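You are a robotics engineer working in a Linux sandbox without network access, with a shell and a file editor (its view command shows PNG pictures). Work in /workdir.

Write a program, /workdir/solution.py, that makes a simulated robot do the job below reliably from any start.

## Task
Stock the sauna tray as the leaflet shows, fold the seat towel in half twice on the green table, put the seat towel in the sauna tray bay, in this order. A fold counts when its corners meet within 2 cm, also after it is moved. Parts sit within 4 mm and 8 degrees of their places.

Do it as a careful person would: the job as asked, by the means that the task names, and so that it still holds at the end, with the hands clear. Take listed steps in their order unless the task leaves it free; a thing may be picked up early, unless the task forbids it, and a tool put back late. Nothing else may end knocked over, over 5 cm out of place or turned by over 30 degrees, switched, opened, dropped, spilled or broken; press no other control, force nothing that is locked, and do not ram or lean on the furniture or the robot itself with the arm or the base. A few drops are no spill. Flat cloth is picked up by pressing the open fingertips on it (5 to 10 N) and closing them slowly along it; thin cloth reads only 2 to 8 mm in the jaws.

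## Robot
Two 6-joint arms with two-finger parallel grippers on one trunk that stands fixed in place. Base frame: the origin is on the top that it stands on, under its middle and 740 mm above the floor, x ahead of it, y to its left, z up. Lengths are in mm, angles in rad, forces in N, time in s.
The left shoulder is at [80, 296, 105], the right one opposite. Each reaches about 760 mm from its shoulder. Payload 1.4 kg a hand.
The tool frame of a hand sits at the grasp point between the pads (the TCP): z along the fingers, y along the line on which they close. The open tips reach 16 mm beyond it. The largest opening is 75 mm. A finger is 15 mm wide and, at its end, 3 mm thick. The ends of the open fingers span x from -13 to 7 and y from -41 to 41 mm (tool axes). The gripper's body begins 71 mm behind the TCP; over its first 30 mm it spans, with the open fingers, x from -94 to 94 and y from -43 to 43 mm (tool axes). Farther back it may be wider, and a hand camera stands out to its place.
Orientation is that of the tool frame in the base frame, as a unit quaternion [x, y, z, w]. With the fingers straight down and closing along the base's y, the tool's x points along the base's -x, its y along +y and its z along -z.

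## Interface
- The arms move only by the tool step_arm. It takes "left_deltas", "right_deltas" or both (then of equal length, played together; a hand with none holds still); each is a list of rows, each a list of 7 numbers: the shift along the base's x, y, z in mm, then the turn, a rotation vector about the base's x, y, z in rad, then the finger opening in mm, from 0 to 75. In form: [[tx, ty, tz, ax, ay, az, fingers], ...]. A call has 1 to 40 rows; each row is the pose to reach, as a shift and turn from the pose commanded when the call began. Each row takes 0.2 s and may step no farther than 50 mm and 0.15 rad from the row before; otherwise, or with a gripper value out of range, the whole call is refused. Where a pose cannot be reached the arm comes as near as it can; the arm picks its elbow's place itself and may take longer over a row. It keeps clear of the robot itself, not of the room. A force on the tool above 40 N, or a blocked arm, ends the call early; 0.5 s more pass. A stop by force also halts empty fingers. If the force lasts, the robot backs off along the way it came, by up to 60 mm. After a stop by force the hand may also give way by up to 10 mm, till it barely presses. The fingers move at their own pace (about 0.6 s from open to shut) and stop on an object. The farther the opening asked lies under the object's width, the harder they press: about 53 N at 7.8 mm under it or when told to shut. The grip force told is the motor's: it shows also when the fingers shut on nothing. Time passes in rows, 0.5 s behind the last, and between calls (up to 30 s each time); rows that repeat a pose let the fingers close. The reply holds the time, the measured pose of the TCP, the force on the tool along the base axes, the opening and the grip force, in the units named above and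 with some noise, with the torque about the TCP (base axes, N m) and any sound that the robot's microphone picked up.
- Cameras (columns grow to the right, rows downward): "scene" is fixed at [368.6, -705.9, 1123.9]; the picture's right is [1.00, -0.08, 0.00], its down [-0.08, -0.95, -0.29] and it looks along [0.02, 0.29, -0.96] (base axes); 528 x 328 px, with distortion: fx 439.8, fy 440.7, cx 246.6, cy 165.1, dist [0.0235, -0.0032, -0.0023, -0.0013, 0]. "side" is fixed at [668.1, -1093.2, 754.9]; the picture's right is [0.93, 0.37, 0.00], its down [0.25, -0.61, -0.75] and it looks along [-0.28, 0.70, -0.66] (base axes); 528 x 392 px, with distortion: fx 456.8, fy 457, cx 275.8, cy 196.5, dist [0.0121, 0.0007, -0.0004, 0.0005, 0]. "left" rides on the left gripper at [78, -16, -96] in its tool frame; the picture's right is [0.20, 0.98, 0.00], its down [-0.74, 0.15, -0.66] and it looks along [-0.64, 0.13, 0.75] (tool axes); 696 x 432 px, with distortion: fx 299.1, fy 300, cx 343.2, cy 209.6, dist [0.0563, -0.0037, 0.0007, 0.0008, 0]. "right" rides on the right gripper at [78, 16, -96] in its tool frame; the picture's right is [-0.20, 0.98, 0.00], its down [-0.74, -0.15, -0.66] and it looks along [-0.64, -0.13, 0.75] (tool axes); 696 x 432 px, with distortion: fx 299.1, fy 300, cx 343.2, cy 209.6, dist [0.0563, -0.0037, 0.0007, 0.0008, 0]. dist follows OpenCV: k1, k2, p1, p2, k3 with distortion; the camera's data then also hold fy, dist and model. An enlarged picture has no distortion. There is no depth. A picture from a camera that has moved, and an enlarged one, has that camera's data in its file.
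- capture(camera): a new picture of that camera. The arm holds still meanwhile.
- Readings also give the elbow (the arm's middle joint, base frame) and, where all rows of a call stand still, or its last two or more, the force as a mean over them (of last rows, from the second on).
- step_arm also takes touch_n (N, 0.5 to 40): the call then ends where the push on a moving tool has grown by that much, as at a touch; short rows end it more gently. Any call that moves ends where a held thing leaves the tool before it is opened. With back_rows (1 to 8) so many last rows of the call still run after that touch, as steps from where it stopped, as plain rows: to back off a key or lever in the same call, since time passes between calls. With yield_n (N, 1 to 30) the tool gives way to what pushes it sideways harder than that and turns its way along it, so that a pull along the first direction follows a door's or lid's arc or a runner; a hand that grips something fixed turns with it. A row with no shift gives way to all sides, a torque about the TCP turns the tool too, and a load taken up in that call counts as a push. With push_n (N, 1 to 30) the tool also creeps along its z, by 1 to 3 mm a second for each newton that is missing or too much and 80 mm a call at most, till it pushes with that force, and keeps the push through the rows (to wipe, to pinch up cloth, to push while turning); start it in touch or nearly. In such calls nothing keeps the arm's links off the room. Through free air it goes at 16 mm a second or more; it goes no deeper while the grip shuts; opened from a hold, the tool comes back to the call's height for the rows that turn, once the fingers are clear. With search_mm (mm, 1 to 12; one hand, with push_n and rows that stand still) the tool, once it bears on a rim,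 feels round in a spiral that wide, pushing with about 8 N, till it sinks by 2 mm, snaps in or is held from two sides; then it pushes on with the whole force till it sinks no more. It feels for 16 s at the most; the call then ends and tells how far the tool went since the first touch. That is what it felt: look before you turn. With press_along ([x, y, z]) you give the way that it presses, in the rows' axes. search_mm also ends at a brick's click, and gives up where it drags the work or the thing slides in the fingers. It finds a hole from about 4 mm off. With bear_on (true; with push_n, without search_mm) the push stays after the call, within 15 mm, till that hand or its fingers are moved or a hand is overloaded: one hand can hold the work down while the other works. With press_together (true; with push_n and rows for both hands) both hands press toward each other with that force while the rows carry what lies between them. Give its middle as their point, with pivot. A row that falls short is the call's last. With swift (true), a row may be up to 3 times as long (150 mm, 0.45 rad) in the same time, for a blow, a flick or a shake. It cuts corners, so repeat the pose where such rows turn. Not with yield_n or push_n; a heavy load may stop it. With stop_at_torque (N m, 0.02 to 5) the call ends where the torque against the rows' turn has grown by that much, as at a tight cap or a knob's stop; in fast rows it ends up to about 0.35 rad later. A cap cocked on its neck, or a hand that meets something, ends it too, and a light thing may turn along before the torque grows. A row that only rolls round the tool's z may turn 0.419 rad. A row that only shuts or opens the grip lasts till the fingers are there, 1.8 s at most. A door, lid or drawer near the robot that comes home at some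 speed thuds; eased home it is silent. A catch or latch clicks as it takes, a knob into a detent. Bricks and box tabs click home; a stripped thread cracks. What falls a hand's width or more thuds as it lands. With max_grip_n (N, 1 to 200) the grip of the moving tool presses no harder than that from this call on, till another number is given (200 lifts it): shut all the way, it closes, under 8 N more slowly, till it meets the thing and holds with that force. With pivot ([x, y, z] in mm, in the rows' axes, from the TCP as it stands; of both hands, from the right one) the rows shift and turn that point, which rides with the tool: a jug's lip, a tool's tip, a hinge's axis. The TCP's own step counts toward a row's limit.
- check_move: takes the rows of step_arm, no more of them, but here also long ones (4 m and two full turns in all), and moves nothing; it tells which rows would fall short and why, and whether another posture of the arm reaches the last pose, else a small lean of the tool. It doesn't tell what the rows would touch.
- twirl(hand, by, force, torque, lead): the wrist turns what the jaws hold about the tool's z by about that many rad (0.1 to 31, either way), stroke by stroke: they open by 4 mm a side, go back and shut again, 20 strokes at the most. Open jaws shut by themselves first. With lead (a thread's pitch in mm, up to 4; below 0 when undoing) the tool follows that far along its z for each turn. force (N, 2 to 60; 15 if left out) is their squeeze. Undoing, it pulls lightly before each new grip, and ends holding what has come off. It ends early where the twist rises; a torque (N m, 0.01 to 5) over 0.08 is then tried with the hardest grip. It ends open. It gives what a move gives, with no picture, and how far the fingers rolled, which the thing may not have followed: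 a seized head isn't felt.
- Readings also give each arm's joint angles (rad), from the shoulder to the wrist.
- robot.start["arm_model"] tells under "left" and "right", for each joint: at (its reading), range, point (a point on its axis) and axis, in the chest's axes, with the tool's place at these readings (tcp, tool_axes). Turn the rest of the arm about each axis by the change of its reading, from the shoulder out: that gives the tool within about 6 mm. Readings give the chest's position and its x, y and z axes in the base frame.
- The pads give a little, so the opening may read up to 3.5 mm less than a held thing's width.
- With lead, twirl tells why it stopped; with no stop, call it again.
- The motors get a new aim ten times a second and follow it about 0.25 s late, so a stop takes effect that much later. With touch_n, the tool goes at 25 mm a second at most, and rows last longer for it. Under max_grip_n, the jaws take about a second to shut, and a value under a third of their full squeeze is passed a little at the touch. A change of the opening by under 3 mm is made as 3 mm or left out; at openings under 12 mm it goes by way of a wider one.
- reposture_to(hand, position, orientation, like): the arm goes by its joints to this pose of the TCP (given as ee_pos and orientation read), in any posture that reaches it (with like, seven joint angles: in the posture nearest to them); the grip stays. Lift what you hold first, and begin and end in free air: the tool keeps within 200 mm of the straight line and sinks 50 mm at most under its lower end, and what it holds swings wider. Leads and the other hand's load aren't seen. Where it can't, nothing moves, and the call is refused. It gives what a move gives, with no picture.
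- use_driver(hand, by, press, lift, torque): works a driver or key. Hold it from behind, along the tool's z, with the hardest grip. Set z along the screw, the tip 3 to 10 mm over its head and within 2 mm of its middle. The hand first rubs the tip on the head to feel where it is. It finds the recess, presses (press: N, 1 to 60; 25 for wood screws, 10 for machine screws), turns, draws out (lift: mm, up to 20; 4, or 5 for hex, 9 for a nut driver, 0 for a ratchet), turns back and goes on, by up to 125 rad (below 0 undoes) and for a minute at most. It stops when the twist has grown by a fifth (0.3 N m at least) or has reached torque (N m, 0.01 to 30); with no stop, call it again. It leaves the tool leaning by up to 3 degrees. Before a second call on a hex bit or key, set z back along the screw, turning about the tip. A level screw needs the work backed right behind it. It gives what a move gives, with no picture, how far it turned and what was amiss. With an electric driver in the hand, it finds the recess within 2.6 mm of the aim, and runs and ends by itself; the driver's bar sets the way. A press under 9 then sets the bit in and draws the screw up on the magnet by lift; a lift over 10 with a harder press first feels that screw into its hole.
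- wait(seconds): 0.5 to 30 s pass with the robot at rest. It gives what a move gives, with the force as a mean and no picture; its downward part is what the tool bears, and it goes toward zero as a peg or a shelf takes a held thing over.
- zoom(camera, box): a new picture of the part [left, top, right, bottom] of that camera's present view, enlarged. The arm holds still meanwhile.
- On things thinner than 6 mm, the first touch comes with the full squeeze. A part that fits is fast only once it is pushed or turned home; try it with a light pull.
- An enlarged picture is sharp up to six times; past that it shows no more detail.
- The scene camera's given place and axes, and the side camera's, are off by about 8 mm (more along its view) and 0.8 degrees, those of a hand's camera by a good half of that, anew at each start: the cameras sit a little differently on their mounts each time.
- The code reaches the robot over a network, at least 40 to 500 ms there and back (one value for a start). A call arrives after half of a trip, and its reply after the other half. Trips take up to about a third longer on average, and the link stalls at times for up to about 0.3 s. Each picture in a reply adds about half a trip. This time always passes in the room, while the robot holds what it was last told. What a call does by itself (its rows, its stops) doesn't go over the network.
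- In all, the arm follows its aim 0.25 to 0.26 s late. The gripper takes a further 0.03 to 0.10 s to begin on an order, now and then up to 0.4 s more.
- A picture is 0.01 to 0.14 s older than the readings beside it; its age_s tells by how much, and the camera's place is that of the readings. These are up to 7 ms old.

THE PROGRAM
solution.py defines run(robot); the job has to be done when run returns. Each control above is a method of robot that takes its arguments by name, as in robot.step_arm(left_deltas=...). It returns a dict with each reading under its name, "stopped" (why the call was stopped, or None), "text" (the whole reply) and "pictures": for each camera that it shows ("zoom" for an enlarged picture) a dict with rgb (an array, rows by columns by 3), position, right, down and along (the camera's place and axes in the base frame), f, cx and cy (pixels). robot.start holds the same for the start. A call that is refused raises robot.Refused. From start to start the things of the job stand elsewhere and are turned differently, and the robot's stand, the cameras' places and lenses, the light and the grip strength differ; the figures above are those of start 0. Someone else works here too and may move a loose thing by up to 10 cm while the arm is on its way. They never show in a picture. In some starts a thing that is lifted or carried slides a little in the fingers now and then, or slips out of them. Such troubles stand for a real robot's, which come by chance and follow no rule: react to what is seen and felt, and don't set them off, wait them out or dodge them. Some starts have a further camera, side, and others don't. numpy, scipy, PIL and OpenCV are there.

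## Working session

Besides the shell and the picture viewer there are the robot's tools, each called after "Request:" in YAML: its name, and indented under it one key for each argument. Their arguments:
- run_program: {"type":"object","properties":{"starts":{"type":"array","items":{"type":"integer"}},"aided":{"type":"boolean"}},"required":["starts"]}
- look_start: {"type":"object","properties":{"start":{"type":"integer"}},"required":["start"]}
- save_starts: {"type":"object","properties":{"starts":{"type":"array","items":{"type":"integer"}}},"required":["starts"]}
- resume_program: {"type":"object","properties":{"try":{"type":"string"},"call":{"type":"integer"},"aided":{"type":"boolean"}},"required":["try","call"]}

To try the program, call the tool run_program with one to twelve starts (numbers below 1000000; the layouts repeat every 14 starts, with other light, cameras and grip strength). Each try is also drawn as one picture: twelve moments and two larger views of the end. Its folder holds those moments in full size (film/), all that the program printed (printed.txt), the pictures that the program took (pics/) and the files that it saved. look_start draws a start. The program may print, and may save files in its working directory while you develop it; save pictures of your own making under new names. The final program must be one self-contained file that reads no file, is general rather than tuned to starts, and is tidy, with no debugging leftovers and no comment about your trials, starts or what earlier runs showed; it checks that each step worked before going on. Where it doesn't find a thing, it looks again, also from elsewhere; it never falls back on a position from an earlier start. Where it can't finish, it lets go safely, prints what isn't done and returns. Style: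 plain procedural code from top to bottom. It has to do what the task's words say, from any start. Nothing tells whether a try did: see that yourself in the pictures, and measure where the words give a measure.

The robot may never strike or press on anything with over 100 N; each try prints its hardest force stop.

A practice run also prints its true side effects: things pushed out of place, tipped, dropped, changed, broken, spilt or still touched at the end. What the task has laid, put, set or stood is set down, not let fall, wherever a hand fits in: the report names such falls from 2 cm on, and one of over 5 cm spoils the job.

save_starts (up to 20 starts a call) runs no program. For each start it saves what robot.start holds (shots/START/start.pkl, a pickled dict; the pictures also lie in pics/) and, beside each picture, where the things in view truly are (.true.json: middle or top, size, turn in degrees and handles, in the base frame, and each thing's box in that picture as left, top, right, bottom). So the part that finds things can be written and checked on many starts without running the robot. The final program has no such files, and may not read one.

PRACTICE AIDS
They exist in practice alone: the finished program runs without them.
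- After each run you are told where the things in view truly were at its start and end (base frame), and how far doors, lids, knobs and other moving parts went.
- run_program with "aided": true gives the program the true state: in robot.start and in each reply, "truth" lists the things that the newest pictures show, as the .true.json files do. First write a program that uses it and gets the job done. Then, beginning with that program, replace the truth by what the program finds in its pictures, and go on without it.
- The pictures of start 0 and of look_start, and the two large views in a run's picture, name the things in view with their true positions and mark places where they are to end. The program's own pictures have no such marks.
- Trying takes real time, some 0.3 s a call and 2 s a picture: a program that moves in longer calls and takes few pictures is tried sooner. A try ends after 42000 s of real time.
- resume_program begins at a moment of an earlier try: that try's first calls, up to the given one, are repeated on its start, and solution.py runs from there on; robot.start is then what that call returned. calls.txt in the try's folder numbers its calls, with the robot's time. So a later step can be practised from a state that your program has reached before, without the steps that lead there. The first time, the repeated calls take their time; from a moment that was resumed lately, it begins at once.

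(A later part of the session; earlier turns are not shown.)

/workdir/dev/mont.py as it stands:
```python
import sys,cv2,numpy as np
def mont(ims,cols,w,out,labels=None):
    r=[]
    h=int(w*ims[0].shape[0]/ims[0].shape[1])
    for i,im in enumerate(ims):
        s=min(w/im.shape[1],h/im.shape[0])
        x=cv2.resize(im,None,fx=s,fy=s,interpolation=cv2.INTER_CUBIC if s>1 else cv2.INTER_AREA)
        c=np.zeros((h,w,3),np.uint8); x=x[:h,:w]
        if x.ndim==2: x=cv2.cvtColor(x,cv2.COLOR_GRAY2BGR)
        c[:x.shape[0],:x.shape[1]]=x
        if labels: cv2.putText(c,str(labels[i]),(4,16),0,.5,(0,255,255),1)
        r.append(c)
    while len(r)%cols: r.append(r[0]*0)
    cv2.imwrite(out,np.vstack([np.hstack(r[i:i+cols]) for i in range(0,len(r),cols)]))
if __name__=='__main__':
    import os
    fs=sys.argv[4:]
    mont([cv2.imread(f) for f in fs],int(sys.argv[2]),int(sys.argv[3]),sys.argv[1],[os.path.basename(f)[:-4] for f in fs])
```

View /workdir/tmp/a.png

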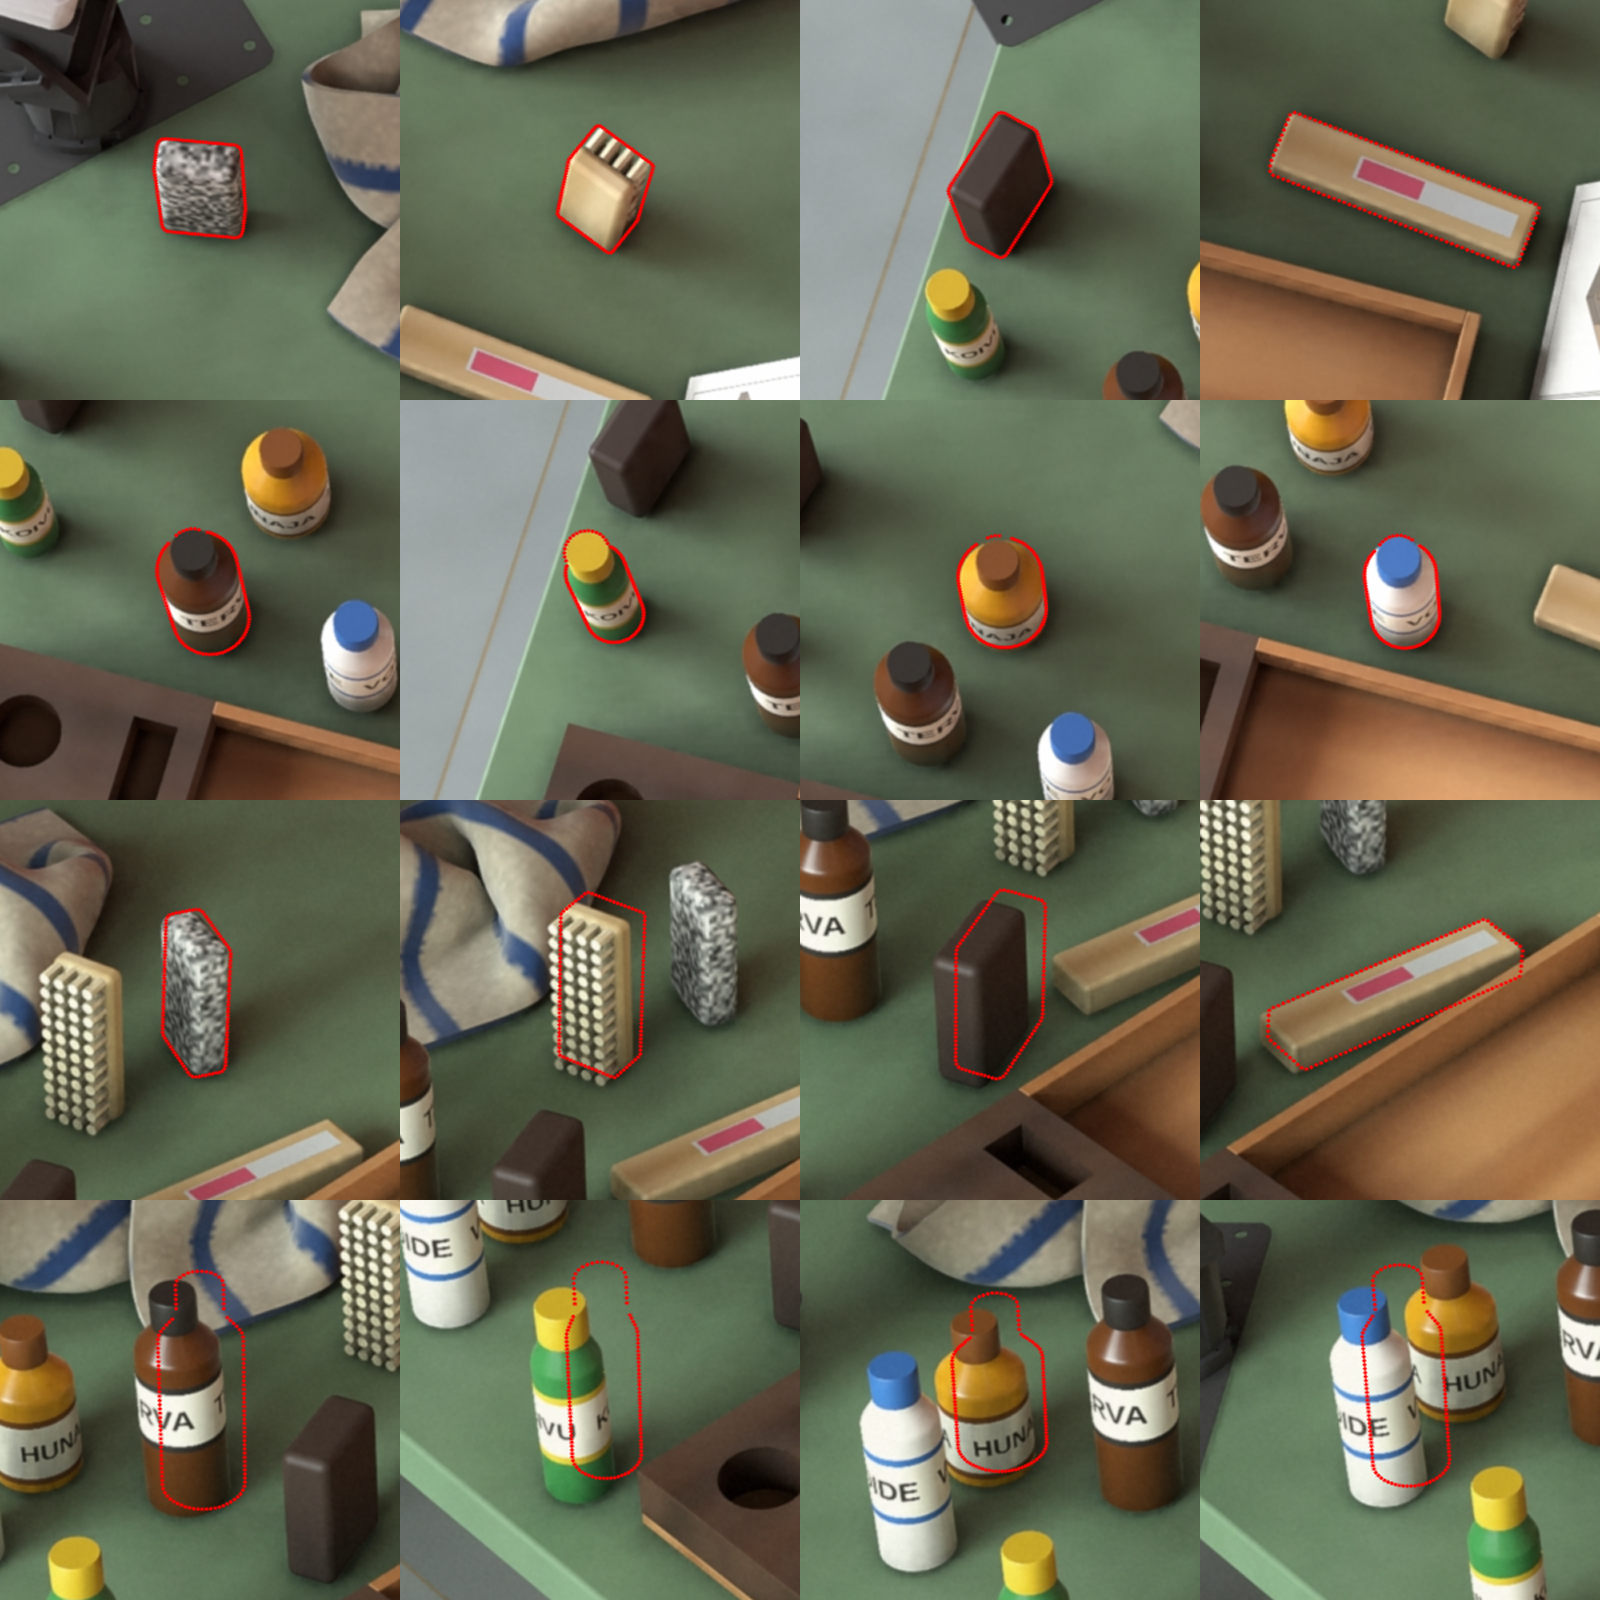

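```bash
cd /workdir && ls -la . dev dev/src runs
```

```text
.:
total 44
drwxr-xr-x  8 agent agent 4096 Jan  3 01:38 .
drwxr-xr-x 22 root  root  4096 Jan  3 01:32 ..
drwxr-xr-x  3 agent agent 4096 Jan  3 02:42 dev
drwxr-xr-x  2 agent agent 4096 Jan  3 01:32 pics
drwxr-xr-x 15 agent agent 4096 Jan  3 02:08 runs
drwxr-xr-x 16 agent agent 4096 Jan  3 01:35 shots
-rw-r--r--  1 agent agent 6929 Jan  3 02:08 solution.py
drwxr-xr-x  3 agent agent 4096 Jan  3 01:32 start0
drwxr-xr-x  2 agent agent 4096 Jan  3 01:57 tmp

dev:
total 60
drwxr-xr-x 3 agent agent 4096 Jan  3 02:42 .
drwxr-xr-x 8 agent agent 4096 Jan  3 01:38 ..
-rw-r--r-- 1 agent agent 1826 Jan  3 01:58 calfit.py
-rw-r--r-- 1 agent agent 1656 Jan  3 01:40 exp1.py
-rw-r--r-- 1 agent agent 1870 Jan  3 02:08 exp2.py
-rw-r--r-- 1 agent agent  648 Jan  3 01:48 exp3.py
-rw-r--r-- 1 agent agent 3064 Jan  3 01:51 explib.py
-rw-r--r-- 1 agent agent 1128 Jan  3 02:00 gripview.py
-rw-r--r-- 1 agent agent 1995 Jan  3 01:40 kin.py
-rw-r--r-- 1 agent agent 1025 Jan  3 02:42 load.py
-rw-r--r-- 1 agent agent  840 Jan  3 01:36 mont.py
drwxr-xr-x 2 agent agent 4096 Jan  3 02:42 src
-rw-r--r-- 1 agent agent 1447 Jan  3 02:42 t1.py
-rw-r--r-- 1 agent agent 4255 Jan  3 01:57 vis0.py

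dev/src:
total 36
drwxr-xr-x 2 agent agent 4096 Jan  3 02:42 .
drwxr-xr-x 3 agent agent 4096 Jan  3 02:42 ..
-rw-r--r-- 1 agent agent 4734 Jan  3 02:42 10_geometry.py
-rw-r--r-- 1 agent agent 6161 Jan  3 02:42 20_things.py
-rw-r--r-- 1 agent agent 9319 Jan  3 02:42 30_vision.py

runs:
total 60
drwxr-xr-x 15 agent agent 4096 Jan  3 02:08 .
drwxr-xr-x  8 agent agent 4096 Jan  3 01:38 ..
drwxr-xr-x  4 agent agent 4096 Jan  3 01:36 002_start3
drwxr-xr-x  4 agent agent 4096 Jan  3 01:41 003_start3
drwxr-xr-x  4 agent agent 4096 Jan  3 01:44 004_start3
drwxr-xr-x  4 agent agent 4096 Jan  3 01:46 005_start3
drwxr-xr-x  4 agent agent 4096 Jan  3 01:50 006_start3
drwxr-xr-x  4 agent agent 4096 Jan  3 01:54 007_start3
drwxr-xr-x  4 agent agent 4096 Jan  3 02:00 008_start3
drwxr-xr-x  4 agent agent 4096 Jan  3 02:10 009_start0
drwxr-xr-x  4 agent agent 4096 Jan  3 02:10 009_start12
drwxr-xr-x  4 agent agent 4096 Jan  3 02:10 009_start15
drwxr-xr-x  4 agent agent 4096 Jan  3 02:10 009_start22
drwxr-xr-x  4 agent agent 4096 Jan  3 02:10 009_start37
drwxr-xr-x  4 agent agent 4096 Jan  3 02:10 009_start4
```

```bash
cd /workdir && cat dev/src/10_geometry.py dev/src/20_things.py
```

```text
"""Stock the sauna tray, fold the seat towel in half twice and lay it in the tray's bay.

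Lengths are in mm, angles in rad. A pose is a 4 x 4 matrix; most helpers also take stacks of them.
"""
from types import SimpleNamespace

import cv2
import numpy as np
from numpy.linalg import inv, norm
from scipy.optimize import least_squares
from scipy.spatial.transform import Rotation


# ---------------------------------------------------------------- poses

def turn(axis, angle):
    """A rotation about x, y or z (axis 0, 1 or 2)."""
    angle = np.asarray(angle, float)
    i, j = (axis + 1) % 3, (axis + 2) % 3
    T = np.zeros(angle.shape + (4, 4))
    T[..., axis, axis] = T[..., 3, 3] = 1
    T[..., i, i] = T[..., j, j] = np.cos(angle)
    T[..., j, i] = np.sin(angle)
    T[..., i, j] = -np.sin(angle)
    return T


def shift(x, y, z):
    point = np.stack(np.broadcast_arrays(x, y, z), -1)
    T = np.tile(np.eye(4), point.shape[:-1] + (1, 1))
    T[..., :3, 3] = point
    return T


def to_pose(vector):
    """The pose for a shift and a rotation vector."""
    vector = np.asarray(vector, float)
    T = shift(vector[..., 0], vector[..., 1], vector[..., 2])
    T[..., :3, :3] = Rotation.from_rotvec(vector[..., 3:].reshape(-1, 3)).as_matrix().reshape(T[..., :3, :3].shape)
    return T


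def to_vector(T):
    rotation = Rotation.from_matrix(T[..., :3, :3].reshape(-1, 3, 3)).as_rotvec()
    return np.concatenate([T[..., :3, 3], rotation.reshape(T.shape[:-2] + (3,))], -1)


def apply(T, points):
    return points @ np.swapaxes(T[..., :3, :3], -1, -2) + T[..., None, :3, 3]


def unit(vector):
    return vector / np.maximum(norm(vector, axis=-1, keepdims=True), 1e-9)


def heading(vector):
    return np.arctan2(vector[..., 1], vector[..., 0])


def grid(*axes):
    """Every combination of the given values, one in a row."""
    return np.stack(np.meshgrid(*axes, indexing="ij"), -1).reshape(-1, len(axes)).astype(float)


def blend(start, end, steps):
    """Poses on the straight line from start to end, both included."""
    share = np.linspace(0, 1, steps + 1)[:, None]
    poses = to_pose(share * to_vector(inv(start) @ end))
    return start @ poses


# ---------------------------------------------------------------- the arms

SIDE = {"left": -1.0, "right": 1.0}
JOINT_LOW = np.array([-2.583, -1.536, 0.5, -1.536, 0.1, -2.059])
JOINT_HIGH = np.array([3.019, 2.059, 3.054, 1.536, 3.04, 2.059])
UPPER_ARM, FOREARM, WRIST_DROP, TOOL_OFFSET = 264.0, (245.0, 60.0), 74.0, (44.0, 166.3)
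DOWN = turn(1, np.pi)


def arm_foot(hand):
    return np.array([60.0, -300.0 * SIDE[hand], 105.0])


def links(hand, q):
    """The poses of upper arm, forearm, wrist and tool for the joint angles q."""
    side = SIDE[hand]
    upper = shift(*arm_foot(hand)) @ turn(2, side * q[..., 0]) @ shift(20, 0, 0) @ turn(1, q[..., 1])
    fore = upper @ shift(0, 0, UPPER_ARM) @ turn(1, q[..., 2] - np.pi / 2)
    wrist = fore @ shift(FOREARM[0], 0, FOREARM[1]) @ turn(1, q[..., 3] - np.pi / 2)
    tool = wrist @ shift(0, 0, -WRIST_DROP) @ turn(0, side * (np.pi / 2 - q[..., 4])) @ turn(2, -side * q[..., 5])
    return upper, fore, wrist, tool @ shift(-TOOL_OFFSET[0], 0, -TOOL_OFFSET[1]) @ DOWN


def inverse_kinematics(hand, T):
    """The elbow-up joint angles for a tool pose; NaN where it is out of reach."""
    side = SIDE[hand]
    wrist = T[..., :3, :] @ np.array([-TOOL_OFFSET[0], 0, -TOOL_OFFSET[1], 1]) - arm_foot(hand)
    yaw = heading(wrist)
    M = turn(2, -yaw) @ T @ DOWN
    pitch = np.arctan2(M[..., 0, 2], M[..., 2, 2])
    sway = np.arcsin(np.clip(M[..., 1, 2], -1, 1))
    roll = np.arctan2(M[..., 1, 0], M[..., 1, 1])
    out = norm(wrist[..., :2], axis=-1) - 20 + WRIST_DROP * np.sin(pitch)
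    up = wrist[..., 2] + WRIST_DROP * np.cos(pitch)
    fore = norm(FOREARM)
    cosine = (out ** 2 + up ** 2 - UPPER_ARM ** 2 - fore ** 2) / (2 * UPPER_ARM * fore)
    bend = np.arccos(np.where(abs(cosine) < 1, cosine, np.nan))
    shoulder = np.arctan2(out, up) - np.arctan2(fore * np.sin(bend), UPPER_ARM + fore * np.cos(bend))
    elbow = bend + np.arctan2(FOREARM[1], FOREARM[0])
    return np.stack([side * yaw, shoulder, elbow, pitch - shoulder - elbow + np.pi,
                     np.pi / 2 + side * sway, -side * roll], -1)


def joint_room(q):
    """How far the joints stay from their limits."""
    return np.nan_to_num(np.minimum(q - JOINT_LOW, JOINT_HIGH - q).min(-1), nan=-1.0)


def tool_at(point, yaw, tilt, roll=0.0):
    """Fingers down at a point, tipped forward by tilt towards the heading yaw, then rolled."""
    point = np.asarray(point, float)
    place = shift(point[..., 0], point[..., 1], point[..., 2])
    return place @ turn(2, yaw) @ turn(1, -np.asarray(tilt)) @ turn(2, roll) @ DOWN


# ---------------------------------------------------------------- the things

# Colours relative to the table's green: log(red / green), log(blue / green), log(brightness).
COLOURS = {
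    "table": (0.0, 0.0, 0.0),
    "brown glass": (0.8, -0.2, -0.7),
    "black": (0.25, 0.2, -0.8),
    "white": (0.2, 0.25, 0.5),
    "label": (0.2, 0.15, 0.5),
    "blue": (-0.3, 0.7, 0.1),
    "green": (-0.5, -0.3, -0.2),
    "yellow": (0.3, -0.8, 0.3),
    "orange": (0.55, -0.9, 0.2),
    "brown cap": (0.7, -0.2, -0.2),
    "soap": (0.45, 0.15, -0.5),
    "wood": (0.35, -0.05, 0.4),
    "bristle": (0.25, 0.05, 0.3),
    "pink": (0.9, 0.4, 0.3),
    "stone": (0.2, 0.25, 0.1),
    "insert": (0.45, 0.15, -0.3),
    "tray": (0.6, -0.2, 0.15),
    "paper": (0.2, 0.25, 0.55),
}
GREY = np.array([0.2, 0.28], np.float32)
COLOUR_INDEX = {name: i for i, name in enumerate(COLOURS)}


def rounded_box(size, radius, low=0.0):
    """Vertices of a box with rounded edges that stands on the height low."""
    size = np.array(size, float)
    directions = unit(grid([0, 0.5, 1], [0, 0.5, 1], [0, 0.5, 1])[1:])
    corner = size / 2 - radius + radius * directions
    return np.vstack([corner * sign for sign in grid([-1, 1], [-1, 1], [-1, 1])]) + [0, 0, low + size[2] / 2]


def rings(profile, count=48):
    """Vertices of a solid of revolution, from its (radius, height) pairs."""
    angle = np.arange(count) * 2 * np.pi / count
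    return np.vstack([np.c_[r * np.cos(angle), r * np.sin(angle), np.full(count, z)] for r, z in profile])


def box_skin(size, paint, step):
    """Rows of point, normal, area and colour that cover an upright box."""
    rows = []
    for axis in range(3):
        counts = [1 if i == axis else max(2, round(size[i] / step)) for i in range(3)]
        face = grid(*[(np.arange(n) + 0.5) / n - 0.5 for n in counts]) * size + [0, 0, size[2] / 2]
        area = np.prod(size) / size[axis] / len(face)
        for normal in (np.eye(3)[axis], -np.eye(3)[axis]):
            rows += [[*p, *normal, area, COLOUR_INDEX[paint(*p)]] for p in face + normal * size[axis] / 2]
    return np.array(rows)


def box_part(size, radius, paint, pocket, turns):
    """A box-shaped part; turns are the headings in its pocket that look the same."""
    return SimpleNamespace(size=np.array(size, float), round=False, pieces=[rounded_box(size, radius)],
                           skin=box_skin(size, paint, 7), pocket=pocket, turns=np.array(turns))


def bottle_part(width, height, label, body, cap, pocket):
    r, neck, shoulder = width / 2, height - 18.0, height - 30.0
    bands = [(0, 0, r, 0, body), (r, 0, r, label[0], body), (r, label[0], r, label[1], "label"),
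             (r, label[1], r, shoulder, body), (r, shoulder, 10.5, neck, body),
             (10.5, neck, 10.5, height, cap), (10.5, height, 0, height, cap)]
    rows = []
    for r0, z0, r1, z1, colour in bands:
        length = np.hypot(r1 - r0, z1 - z0)
        count = int(np.ceil(length / 10))
        for share, angle in grid((np.arange(count) + 0.5) / count, np.arange(10) * np.pi / 5):
            radius, out = r0 + share * (r1 - r0), np.array([np.cos(angle), np.sin(angle)])
            rows.append([*radius * out, z0 + share * (z1 - z0), *out * (z1 - z0) / length, (r0 - r1) / length,
                         radius * np.pi / 5 * length / count, COLOUR_INDEX[colour]])
    pieces = [rings([(r - 1.5, 0), (r, 1.5), (r, shoulder), (10.5, neck)]), rings([(10.5, neck), (10.5, height)])]
    return SimpleNamespace(size=np.array([width, width, height], float), round=True, pieces=pieces,
                           skin=np.array(rows), pocket=pocket, turns=np.arange(24) * np.pi / 12)


def timer_paint(x, y, z):
    if y > -8.9 or abs(x) > 5 or not 42 < z < 123:
        return "wood"
    return "pink" if z < 77 else "white"


# The parts in the order of the leaflet's steps, each with its pocket in the tray's frame.
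PARTS = {
    "pumice stone": box_part((42, 20, 75), 4, lambda x, y, z: "stone", (-96, -87), (0, np.pi)),
    "nail brush": box_part((34, 24, 85), 2, lambda x, y, z: "wood" if y > 0 else "bristle", (-32.5, -87), (0,)),
    "soap": box_part((50, 24, 70), 4, lambda x, y, z: "soap", (92.5, -87), (0, np.pi)),
    "sand timer": box_part((30, 18, 130), 2, timer_paint, (26, -87), (0,)),
    "tar bottle": bottle_part(38, 113, (36, 66), "brown glass", "black", (98.5, -147)),
    "birch bottle": bottle_part(29, 98, (24, 54), "green", "yellow", (33, -147)),
    "honey bottle": bottle_part(41, 80, (8, 38), "orange", "brown cap", (-30.5, -147)),
    "lotion bottle": bottle_part(34, 103, (28, 58), "white", "blue", (-96.5, -147)),
}

# The tray's frame: origin under its middle, y from the pockets towards the bay.
TRAY_SIZE, TRAY_FLOOR, BAY_EDGE = (270.0, 360.0, 30.0), 5.0, -62.0
TRAY = SimpleNamespace(pieces=[rounded_box(TRAY_SIZE, 0)],
                       skin=box_skin(TRAY_SIZE, lambda x, y, z: "insert" if y < BAY_EDGE else "tray", 25))


def edge_line(start, end, step):
    """Rows of point and direction along a straight edge."""
    start, end = np.array(start, float), np.array(end, float)
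    count = max(2, int(norm(end - start) / step))
    share = (np.arange(count)[:, None] + 0.5) / count
    return np.c_[start + share * (end - start), np.tile(unit(end - start), (count, 1))]


def edge_frame(x, y, z, width, depth, step):
    corners = np.array([[-1, -1, 0], [1, -1, 0], [1, 1, 0], [-1, 1, 0]]) * [width / 2, depth / 2, 0] + [x, y, z]
    return np.vstack([edge_line(corners[i - 1], corners[i], step) for i in range(4)])


def tray_edges():
    """The tray's rim and the mouths of its pockets, which are 2 mm wider than their parts."""
    width, depth, top = TRAY_SIZE
    rows = [edge_frame(0, 0, top, width, depth, 8), edge_line((-width / 2, BAY_EDGE, top), (width / 2, BAY_EDGE, top), 8)]
    for part in PARTS.values():
        if part.round:
            mouth = rings([(part.size[0] / 2 + 1, 0)], 28)
            rows.append(np.c_[mouth + [*part.pocket, top], np.cross([0, 0, 1], unit(mouth))])
        else:
            rows.append(edge_frame(*part.pocket, top, *part.size[:2] + 2, 4))
    return np.vstack(rows)


TRAY_EDGES = tray_edges()
```

```bash
cd /workdir && cat dev/src/30_vision.py dev/load.py dev/t1.py
```

```text
# ---------------------------------------------------------------- pictures

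def make_view(picture):
    """A picture without distortion, with its lens, its given pose and its colours relative to the table's."""
    lens = np.array([[picture["f"], 0, picture["cx"]], [0, picture.get("fy", picture["f"]), picture["cy"]], [0, 0, 1]])
    rgb = picture["rgb"]
    if "dist" in picture:
        rgb = cv2.undistort(rgb, lens, np.array(picture["dist"], float))
    rgb = cv2.GaussianBlur(rgb.astype(np.float32), (0, 0), 0.7)
    pose = shift(*picture["position"])
    pose[:3, :3] = Rotation.from_matrix(np.array([picture["right"], picture["down"], picture["along"]]).T).as_matrix()
    log = np.log(rgb + 8)
    colour = np.dstack([log[..., 0] - log[..., 1], log[..., 2] - log[..., 1], log.mean(2)])
    green = (colour[..., 0] < -0.06) & (colour[..., 1] < -0.12) & (colour[..., 2] > 3.6)
    colour -= np.median(colour[green], 0) if green.mean() > 0.01 else np.array([-0.2, -0.3, 4.8], np.float32)
    return SimpleNamespace(rgb=rgb, lens=lens, pose=pose, colour=colour, size=np.array(rgb.shape[1::-1]),
                           hidden=np.zeros(rgb.shape[:2], np.uint8))


def to_pixels(view, points):
    """Pixels of points that are given in the camera's frame."""
    return points[..., :2] / np.maximum(points[..., 2:], 1) * view.lens.diagonal()[:2] + view.lens[:2, 2]


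def project(view, points):
    return to_pixels(view, apply(inv(view.pose), np.asarray(points, float)))


def unproject(view, pixels, height):
    """Where the pixels' rays meet a level plane."""
    flat = (np.asarray(pixels, float) - view.lens[:2, 2]) / view.lens.diagonal()[:2]
    rays = np.concatenate([flat, np.ones_like(flat[..., :1])], -1) @ view.pose[:3, :3].T
    return view.pose[:3, 3] + rays * (height - view.pose[2, 3]) / np.minimum(rays[..., 2:], -1e-3)


def sample(image, pixels, outside=0):
    rows = pixels.reshape(-1, pixels.shape[-2], 2).astype(np.float32)
    values = [cv2.remap(image, block, None, cv2.INTER_LINEAR, borderValue=(outside,) * 4)
              for block in np.split(rows, range(30000, len(rows), 30000))]
    return np.concatenate(values).reshape(pixels.shape[:-1] + image.shape[2:])


def hide(view, points, margin=3):
    """Mark the picture as covered by the convex body with these vertices."""
    local = apply(inv(view.pose), points)
    if (local[:, 2] > 5).sum() > 2:
        hull = cv2.convexHull(np.clip(to_pixels(view, local[local[:, 2] > 5]), -9000, 9000).astype(np.int32))
        cv2.fillConvexPoly(view.hidden, hull, 1)
        cv2.polylines(view.hidden, [hull], True, 1, 2 * margin)


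def in_sight(view, pixels):
    return sample(view.hidden.astype(np.float32), pixels, 1) < 0.01


def likeness(view, name):
    """From 0 to 1, how much each pixel looks like the named colour in any light or shade."""
    target = np.array(COLOURS[name], np.float32)
    spread = 0.07 + 0.22 * norm(target[:2] - GREY)
    distance = (((view.colour - target) / np.float32([spread, spread, 0.45])) ** 2).sum(2)
    return 1 / (1 + (distance / 3) ** 2)


def colour_scores(view, thing, poses):
    """For each pose, how well the thing's colours are found inside its outline and not round it."""
    colours = thing.skin[:, 7].astype(int)
    maps = {i: likeness(view, list(COLOURS)[i]) for i in set(colours)}
    local = inv(view.pose) @ poses
    points = apply(local, thing.skin[:, :3])
    pixels = to_pixels(view, points)
    normals = thing.skin[:, 3:6] @ np.swapaxes(local[:, :3, :3], 1, 2)
    facing = np.maximum(-(normals * unit(points)).sum(-1), 0) * thing.skin[:, 6]
    seen = facing * in_sight(view, pixels)
    inside = sum((sample(maps[i], pixels[:, colours == i]) * seen[:, colours == i]).sum(1) for i in maps)
    inside = inside / (seen.sum(1) + 0.4 * (facing - seen).sum(1))

    around = rings([(1, 0)], 12)[:, :2]
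    extreme = np.take_along_axis(pixels, (pixels @ around.T).argmax(1)[..., None], 1)
    margin = np.sqrt(thing.skin[:, 6].mean()) * view.lens[0, 0] / np.maximum(points[:, :1, 2:], 20)
    ring = extreme + margin * around
    ring = np.hstack([ring + share * (np.roll(ring, 1, 1) - ring) for share in (0, 0.25, 0.5, 0.75)])
    same = np.max(list(maps.values()), 0) * (1 - view.hidden)
    return inside - 0.6 * sample(same, ring, 0.2).mean(1)


def best_by_colour(view, thing, poses, spread):
    """The best of the poses, improved by a shrinking search across the table and in heading."""
    scores = colour_scores(view, thing, poses)
    pose, score = poses[scores.argmax()], scores.max()
    steps = grid(*[(-1, -0.5, 0, 0.5, 1)] * 3) * [spread[0], spread[0], spread[1]]
    for scale in (1, 0.5, 0.25):
        x, y, yaw = (steps * scale).T
        poses = shift(pose[0, 3] + x, pose[1, 3] + y, 0) @ turn(2, yaw) @ shift(-pose[0, 3], -pose[1, 3], 0) @ pose
        scores = colour_scores(view, thing, poses)
        pose, score = poses[scores.argmax()], scores.max()
    return pose, score


def outline(view, thing, pose):
    """Rows of point and direction, in the thing's frame, along its outline in the view."""
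    local = inv(view.pose) @ pose
    flat = [to_pixels(view, apply(local, piece)).astype(np.float32) for piece in thing.pieces]
    hulls = [cv2.convexHull(pixels, returnPoints=False)[:, 0] for pixels in flat]
    rows = []
    for i, piece in enumerate(thing.pieces):
        loop = piece[np.r_[hulls[i], hulls[i][0]]]
        along = np.r_[0, np.cumsum(norm(np.diff(to_pixels(view, apply(local, loop)), axis=0), axis=1))]
        at = np.linspace(0, along[-1], 120 if i == 0 else 40, endpoint=False)
        points = np.stack([np.interp(at, along, axis) for axis in loop.T], 1)
        directions = unit(np.diff(loop, axis=0))[np.searchsorted(along, at, "right") - 1]
        others = [flat[j][hulls[j]] for j in range(len(flat)) if j != i]
        free = [all(cv2.pointPolygonTest(other, (float(u), float(v)), True) < -1 for other in others)
                for u, v in to_pixels(view, apply(local, points))]
        rows.append(np.c_[points, directions][free])
    return np.vstack(rows)


def edge_pixels(view, edges, pose):
    """The edges' pixels and their unit directions along and across."""
    pixels = project(view, apply(pose, edges[:, :3]))
    along = unit(project(view, apply(pose, edges[:, :3] + 0.1 * edges[:, 3:])) - pixels)
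    return pixels, along, along[:, ::-1] * [1, -1]


def best_by_edges(view, edges, poses, blur):
    """Of poses that lie close together, the one whose edges fall on the picture's."""
    image = cv2.GaussianBlur(np.log(view.rgb + 12), (0, 0), blur)
    gx, gy = blur * cv2.Sobel(image, -1, 1, 0), blur * cv2.Sobel(image, -1, 0, 1)
    xx, xy, yy = (gx * gx).sum(2), (gx * gy).sum(2), (gy * gy).sum(2)
    field = np.dstack([xx - yy, 2 * xy]) * ((1 - view.hidden) / (xx + yy + 0.3))[..., None]
    angle = 2 * heading(edge_pixels(view, edges, poses[len(poses) // 2])[2])
    found = sample(field, project(view, apply(poses, edges[:, :3])))
    return poses[(found[..., 0] @ np.cos(angle) + found[..., 1] @ np.sin(angle)).argmax()]


def fit_edges(view, edges_at, pose, doubt, reach):
    """Move a pose till its edges lie on the picture's, searching about reach pixels across them.

    doubt is the pose's covariance beforehand, in its own frame. Gives the pose, the information
    that the picture holds about it, and the share of the edges in sight that was found.
    """
    start = pose
    for width in np.geomspace(reach, 1, 10):
        edges = edges_at(pose)
        pixels, along, across = edge_pixels(view, edges, pose)
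        steps = np.arange(-2.5 * width - 1.5, 2.5 * width + 1.6, 0.5)
        lines = pixels[:, None] + across[:, None] * steps[:, None]
        profile = sum(sample(view.rgb, lines + k * along[:, None]) for k in (-2, 0, 2)) / 3
        slope = norm(profile[:, 2:] - profile[:, :-2], axis=2) / np.sqrt(profile.mean((1, 2)) + 10)[:, None]
        before, middle, after = slope[:, :-2], slope[:, 1:-1], slope[:, 2:]
        peaks = (middle >= before) * (middle >= after) * np.sqrt(middle) * np.exp(-0.5 * (steps[2:-2] / width) ** 2)
        best = np.arange(len(edges)), peaks.argmax(1)
        bend = np.minimum(before[best] - 2 * middle[best] + after[best], -1e-6)
        offset = steps[2:-2][best[1]] + np.clip(0.25 * (before[best] - after[best]) / bend, -0.5, 0.5)
        seen = in_sight(view, lines[:, [0, -1]]).all(1)
        weight = seen * (peaks[best] > 0) * np.minimum(middle[best] / 0.7, 1) ** 2 / (1 + (1.5 * offset / width) ** 2)
        nudged = project(view, apply(pose @ to_pose(np.eye(6) * 1e-4), edges[:, :3]))
        jacobian = ((nudged - pixels) * across).sum(-1).T / 1e-4
        information = jacobian.T @ (jacobian * weight[:, None]) / width
        pull = jacobian.T @ (weight * offset) / width - inv(doubt) @ to_vector(inv(start) @ pose)
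        pose = pose @ to_pose(np.linalg.solve(information + inv(doubt), pull))
    return pose, information, weight.sum() / max(seen.sum(), 20)


def doubt_about(pose, centre, shifts, turns):
    """The covariance, in the pose's frame, of shifts along and turns about the axes of the pose centre."""
    spread = np.r_[np.broadcast_to(shifts, 3), np.broadcast_to(turns, 3)]
    moves = to_vector(inv(pose) @ centre @ to_pose(np.diag(spread) * 1e-3) @ inv(centre) @ pose) * 1e3
    return moves.T @ moves
import glob,pickle,sys,json,time
sys.path.insert(0,'/workdir/dev')
for _f in sorted(glob.glob('/workdir/dev/src/*.py')): exec(compile(open(_f).read(),_f,'exec'))
from mont import mont
np.set_printoptions(precision=2,suppress=True,linewidth=170)
NAMES={'pumice stone':'pumice stone','nail brush':'nail brush','soap':'tar soap bar','sand timer':'sauna sand timer','tar bottle':'tar shampoo bottle','birch bottle':'birch scent bottle','honey bottle':'sauna honey bottle','lotion bottle':'lotion bottle'}
TRUE_TRAY=shift(502,-502,0)@turn(2,-np.pi/4)
def true_pose(t):
    return shift(*t['centre'])@turn(2,np.radians(t['yaw']))@turn(0,-np.radians(t['tilt']))@shift(0,0,-t['size'][2]/2)
def bgr(v): return np.clip(v.rgb[:,:,::-1],0,255).astype(np.uint8).copy()
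def dots(im,u,c=(0,0,255),r=1):
    for p in np.reshape(u,(-1,2)):
        if abs(p).max()<5000: cv2.circle(im,(int(p[0]*16),int(p[1]*16)),r*12,c,-1,cv2.LINE_AA,4)
def pic(r): return list(r['pictures'].values())[0]
DATA=sorted(glob.glob('/workdir/runs/009_*/log.pkl'))
exec(open('dev/load.py').read())
ims=[];cols={}
for f in DATA:
    L=pickle.load(open(f,'rb'));tr={t['name']:t for t in L['start']['truth']}
    v=make_view(pic(L['tray']))
    P,s=best_by_colour(v,TRAY,TRUE_TRAY[None],(24,.06))
    P,H,sh=fit_edges(v,lambda p:TRAY_EDGES,P,doubt_about(P,v.pose,6,.012)+doubt_about(P,P,(30,30,.01),(1e-5,1e-5,.05)),6)
    print(f[14:30],s.round(2),sh.round(2),to_vector(inv(TRUE_TRAY)@P)*[1,1,1,57,57,57])
    cam=TRUE_TRAY@inv(P)@v.pose
    def grab(v,part,P):
        loc=apply(inv(v.pose)@P,part.skin[:,:3]);fac=-((part.skin[:,3:6]@(inv(v.pose)@P)[:3,:3].T)*unit(loc)).sum(1)
        c=sample(v.colour,to_pixels(v,loc)[None])[0]
        for i in set(part.skin[:,7].astype(int)):
            m=(part.skin[:,7]==i)&(fac>.2)
            if m.any(): cols.setdefault(list(COLOURS)[i],[]).append(np.median(c[m],0))
    grab(v,TRAY,P)
    for n,part in PARTS.items():
        v=make_view(pic(L[NAMES[n]]));v.pose=cam;T=true_pose(tr[NAMES[n]])
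        P,H,sh=fit_edges(v,lambda p:outline(v,part,p),T,doubt_about(T,shift(*T[:3,3]),(3,3,1),(.005,.005,.05)),4)
        grab(v,part,P)
        if f.endswith(('start22/log.pkl','start4/log.pkl')):
            im=bgr(v);dots(im,project(v,apply(P,outline(v,part,P)[:,:3])));u=project(v,[tr[NAMES[n]]['centre']])[0].astype(int)
            ims.append(im[14:314,max(u[0]-150,0):u[0]+150])
for k,c in cols.items(): print(k,np.median(c,0),np.std(c,0))
mont(ims,4,400,'tmp/a.png')
```

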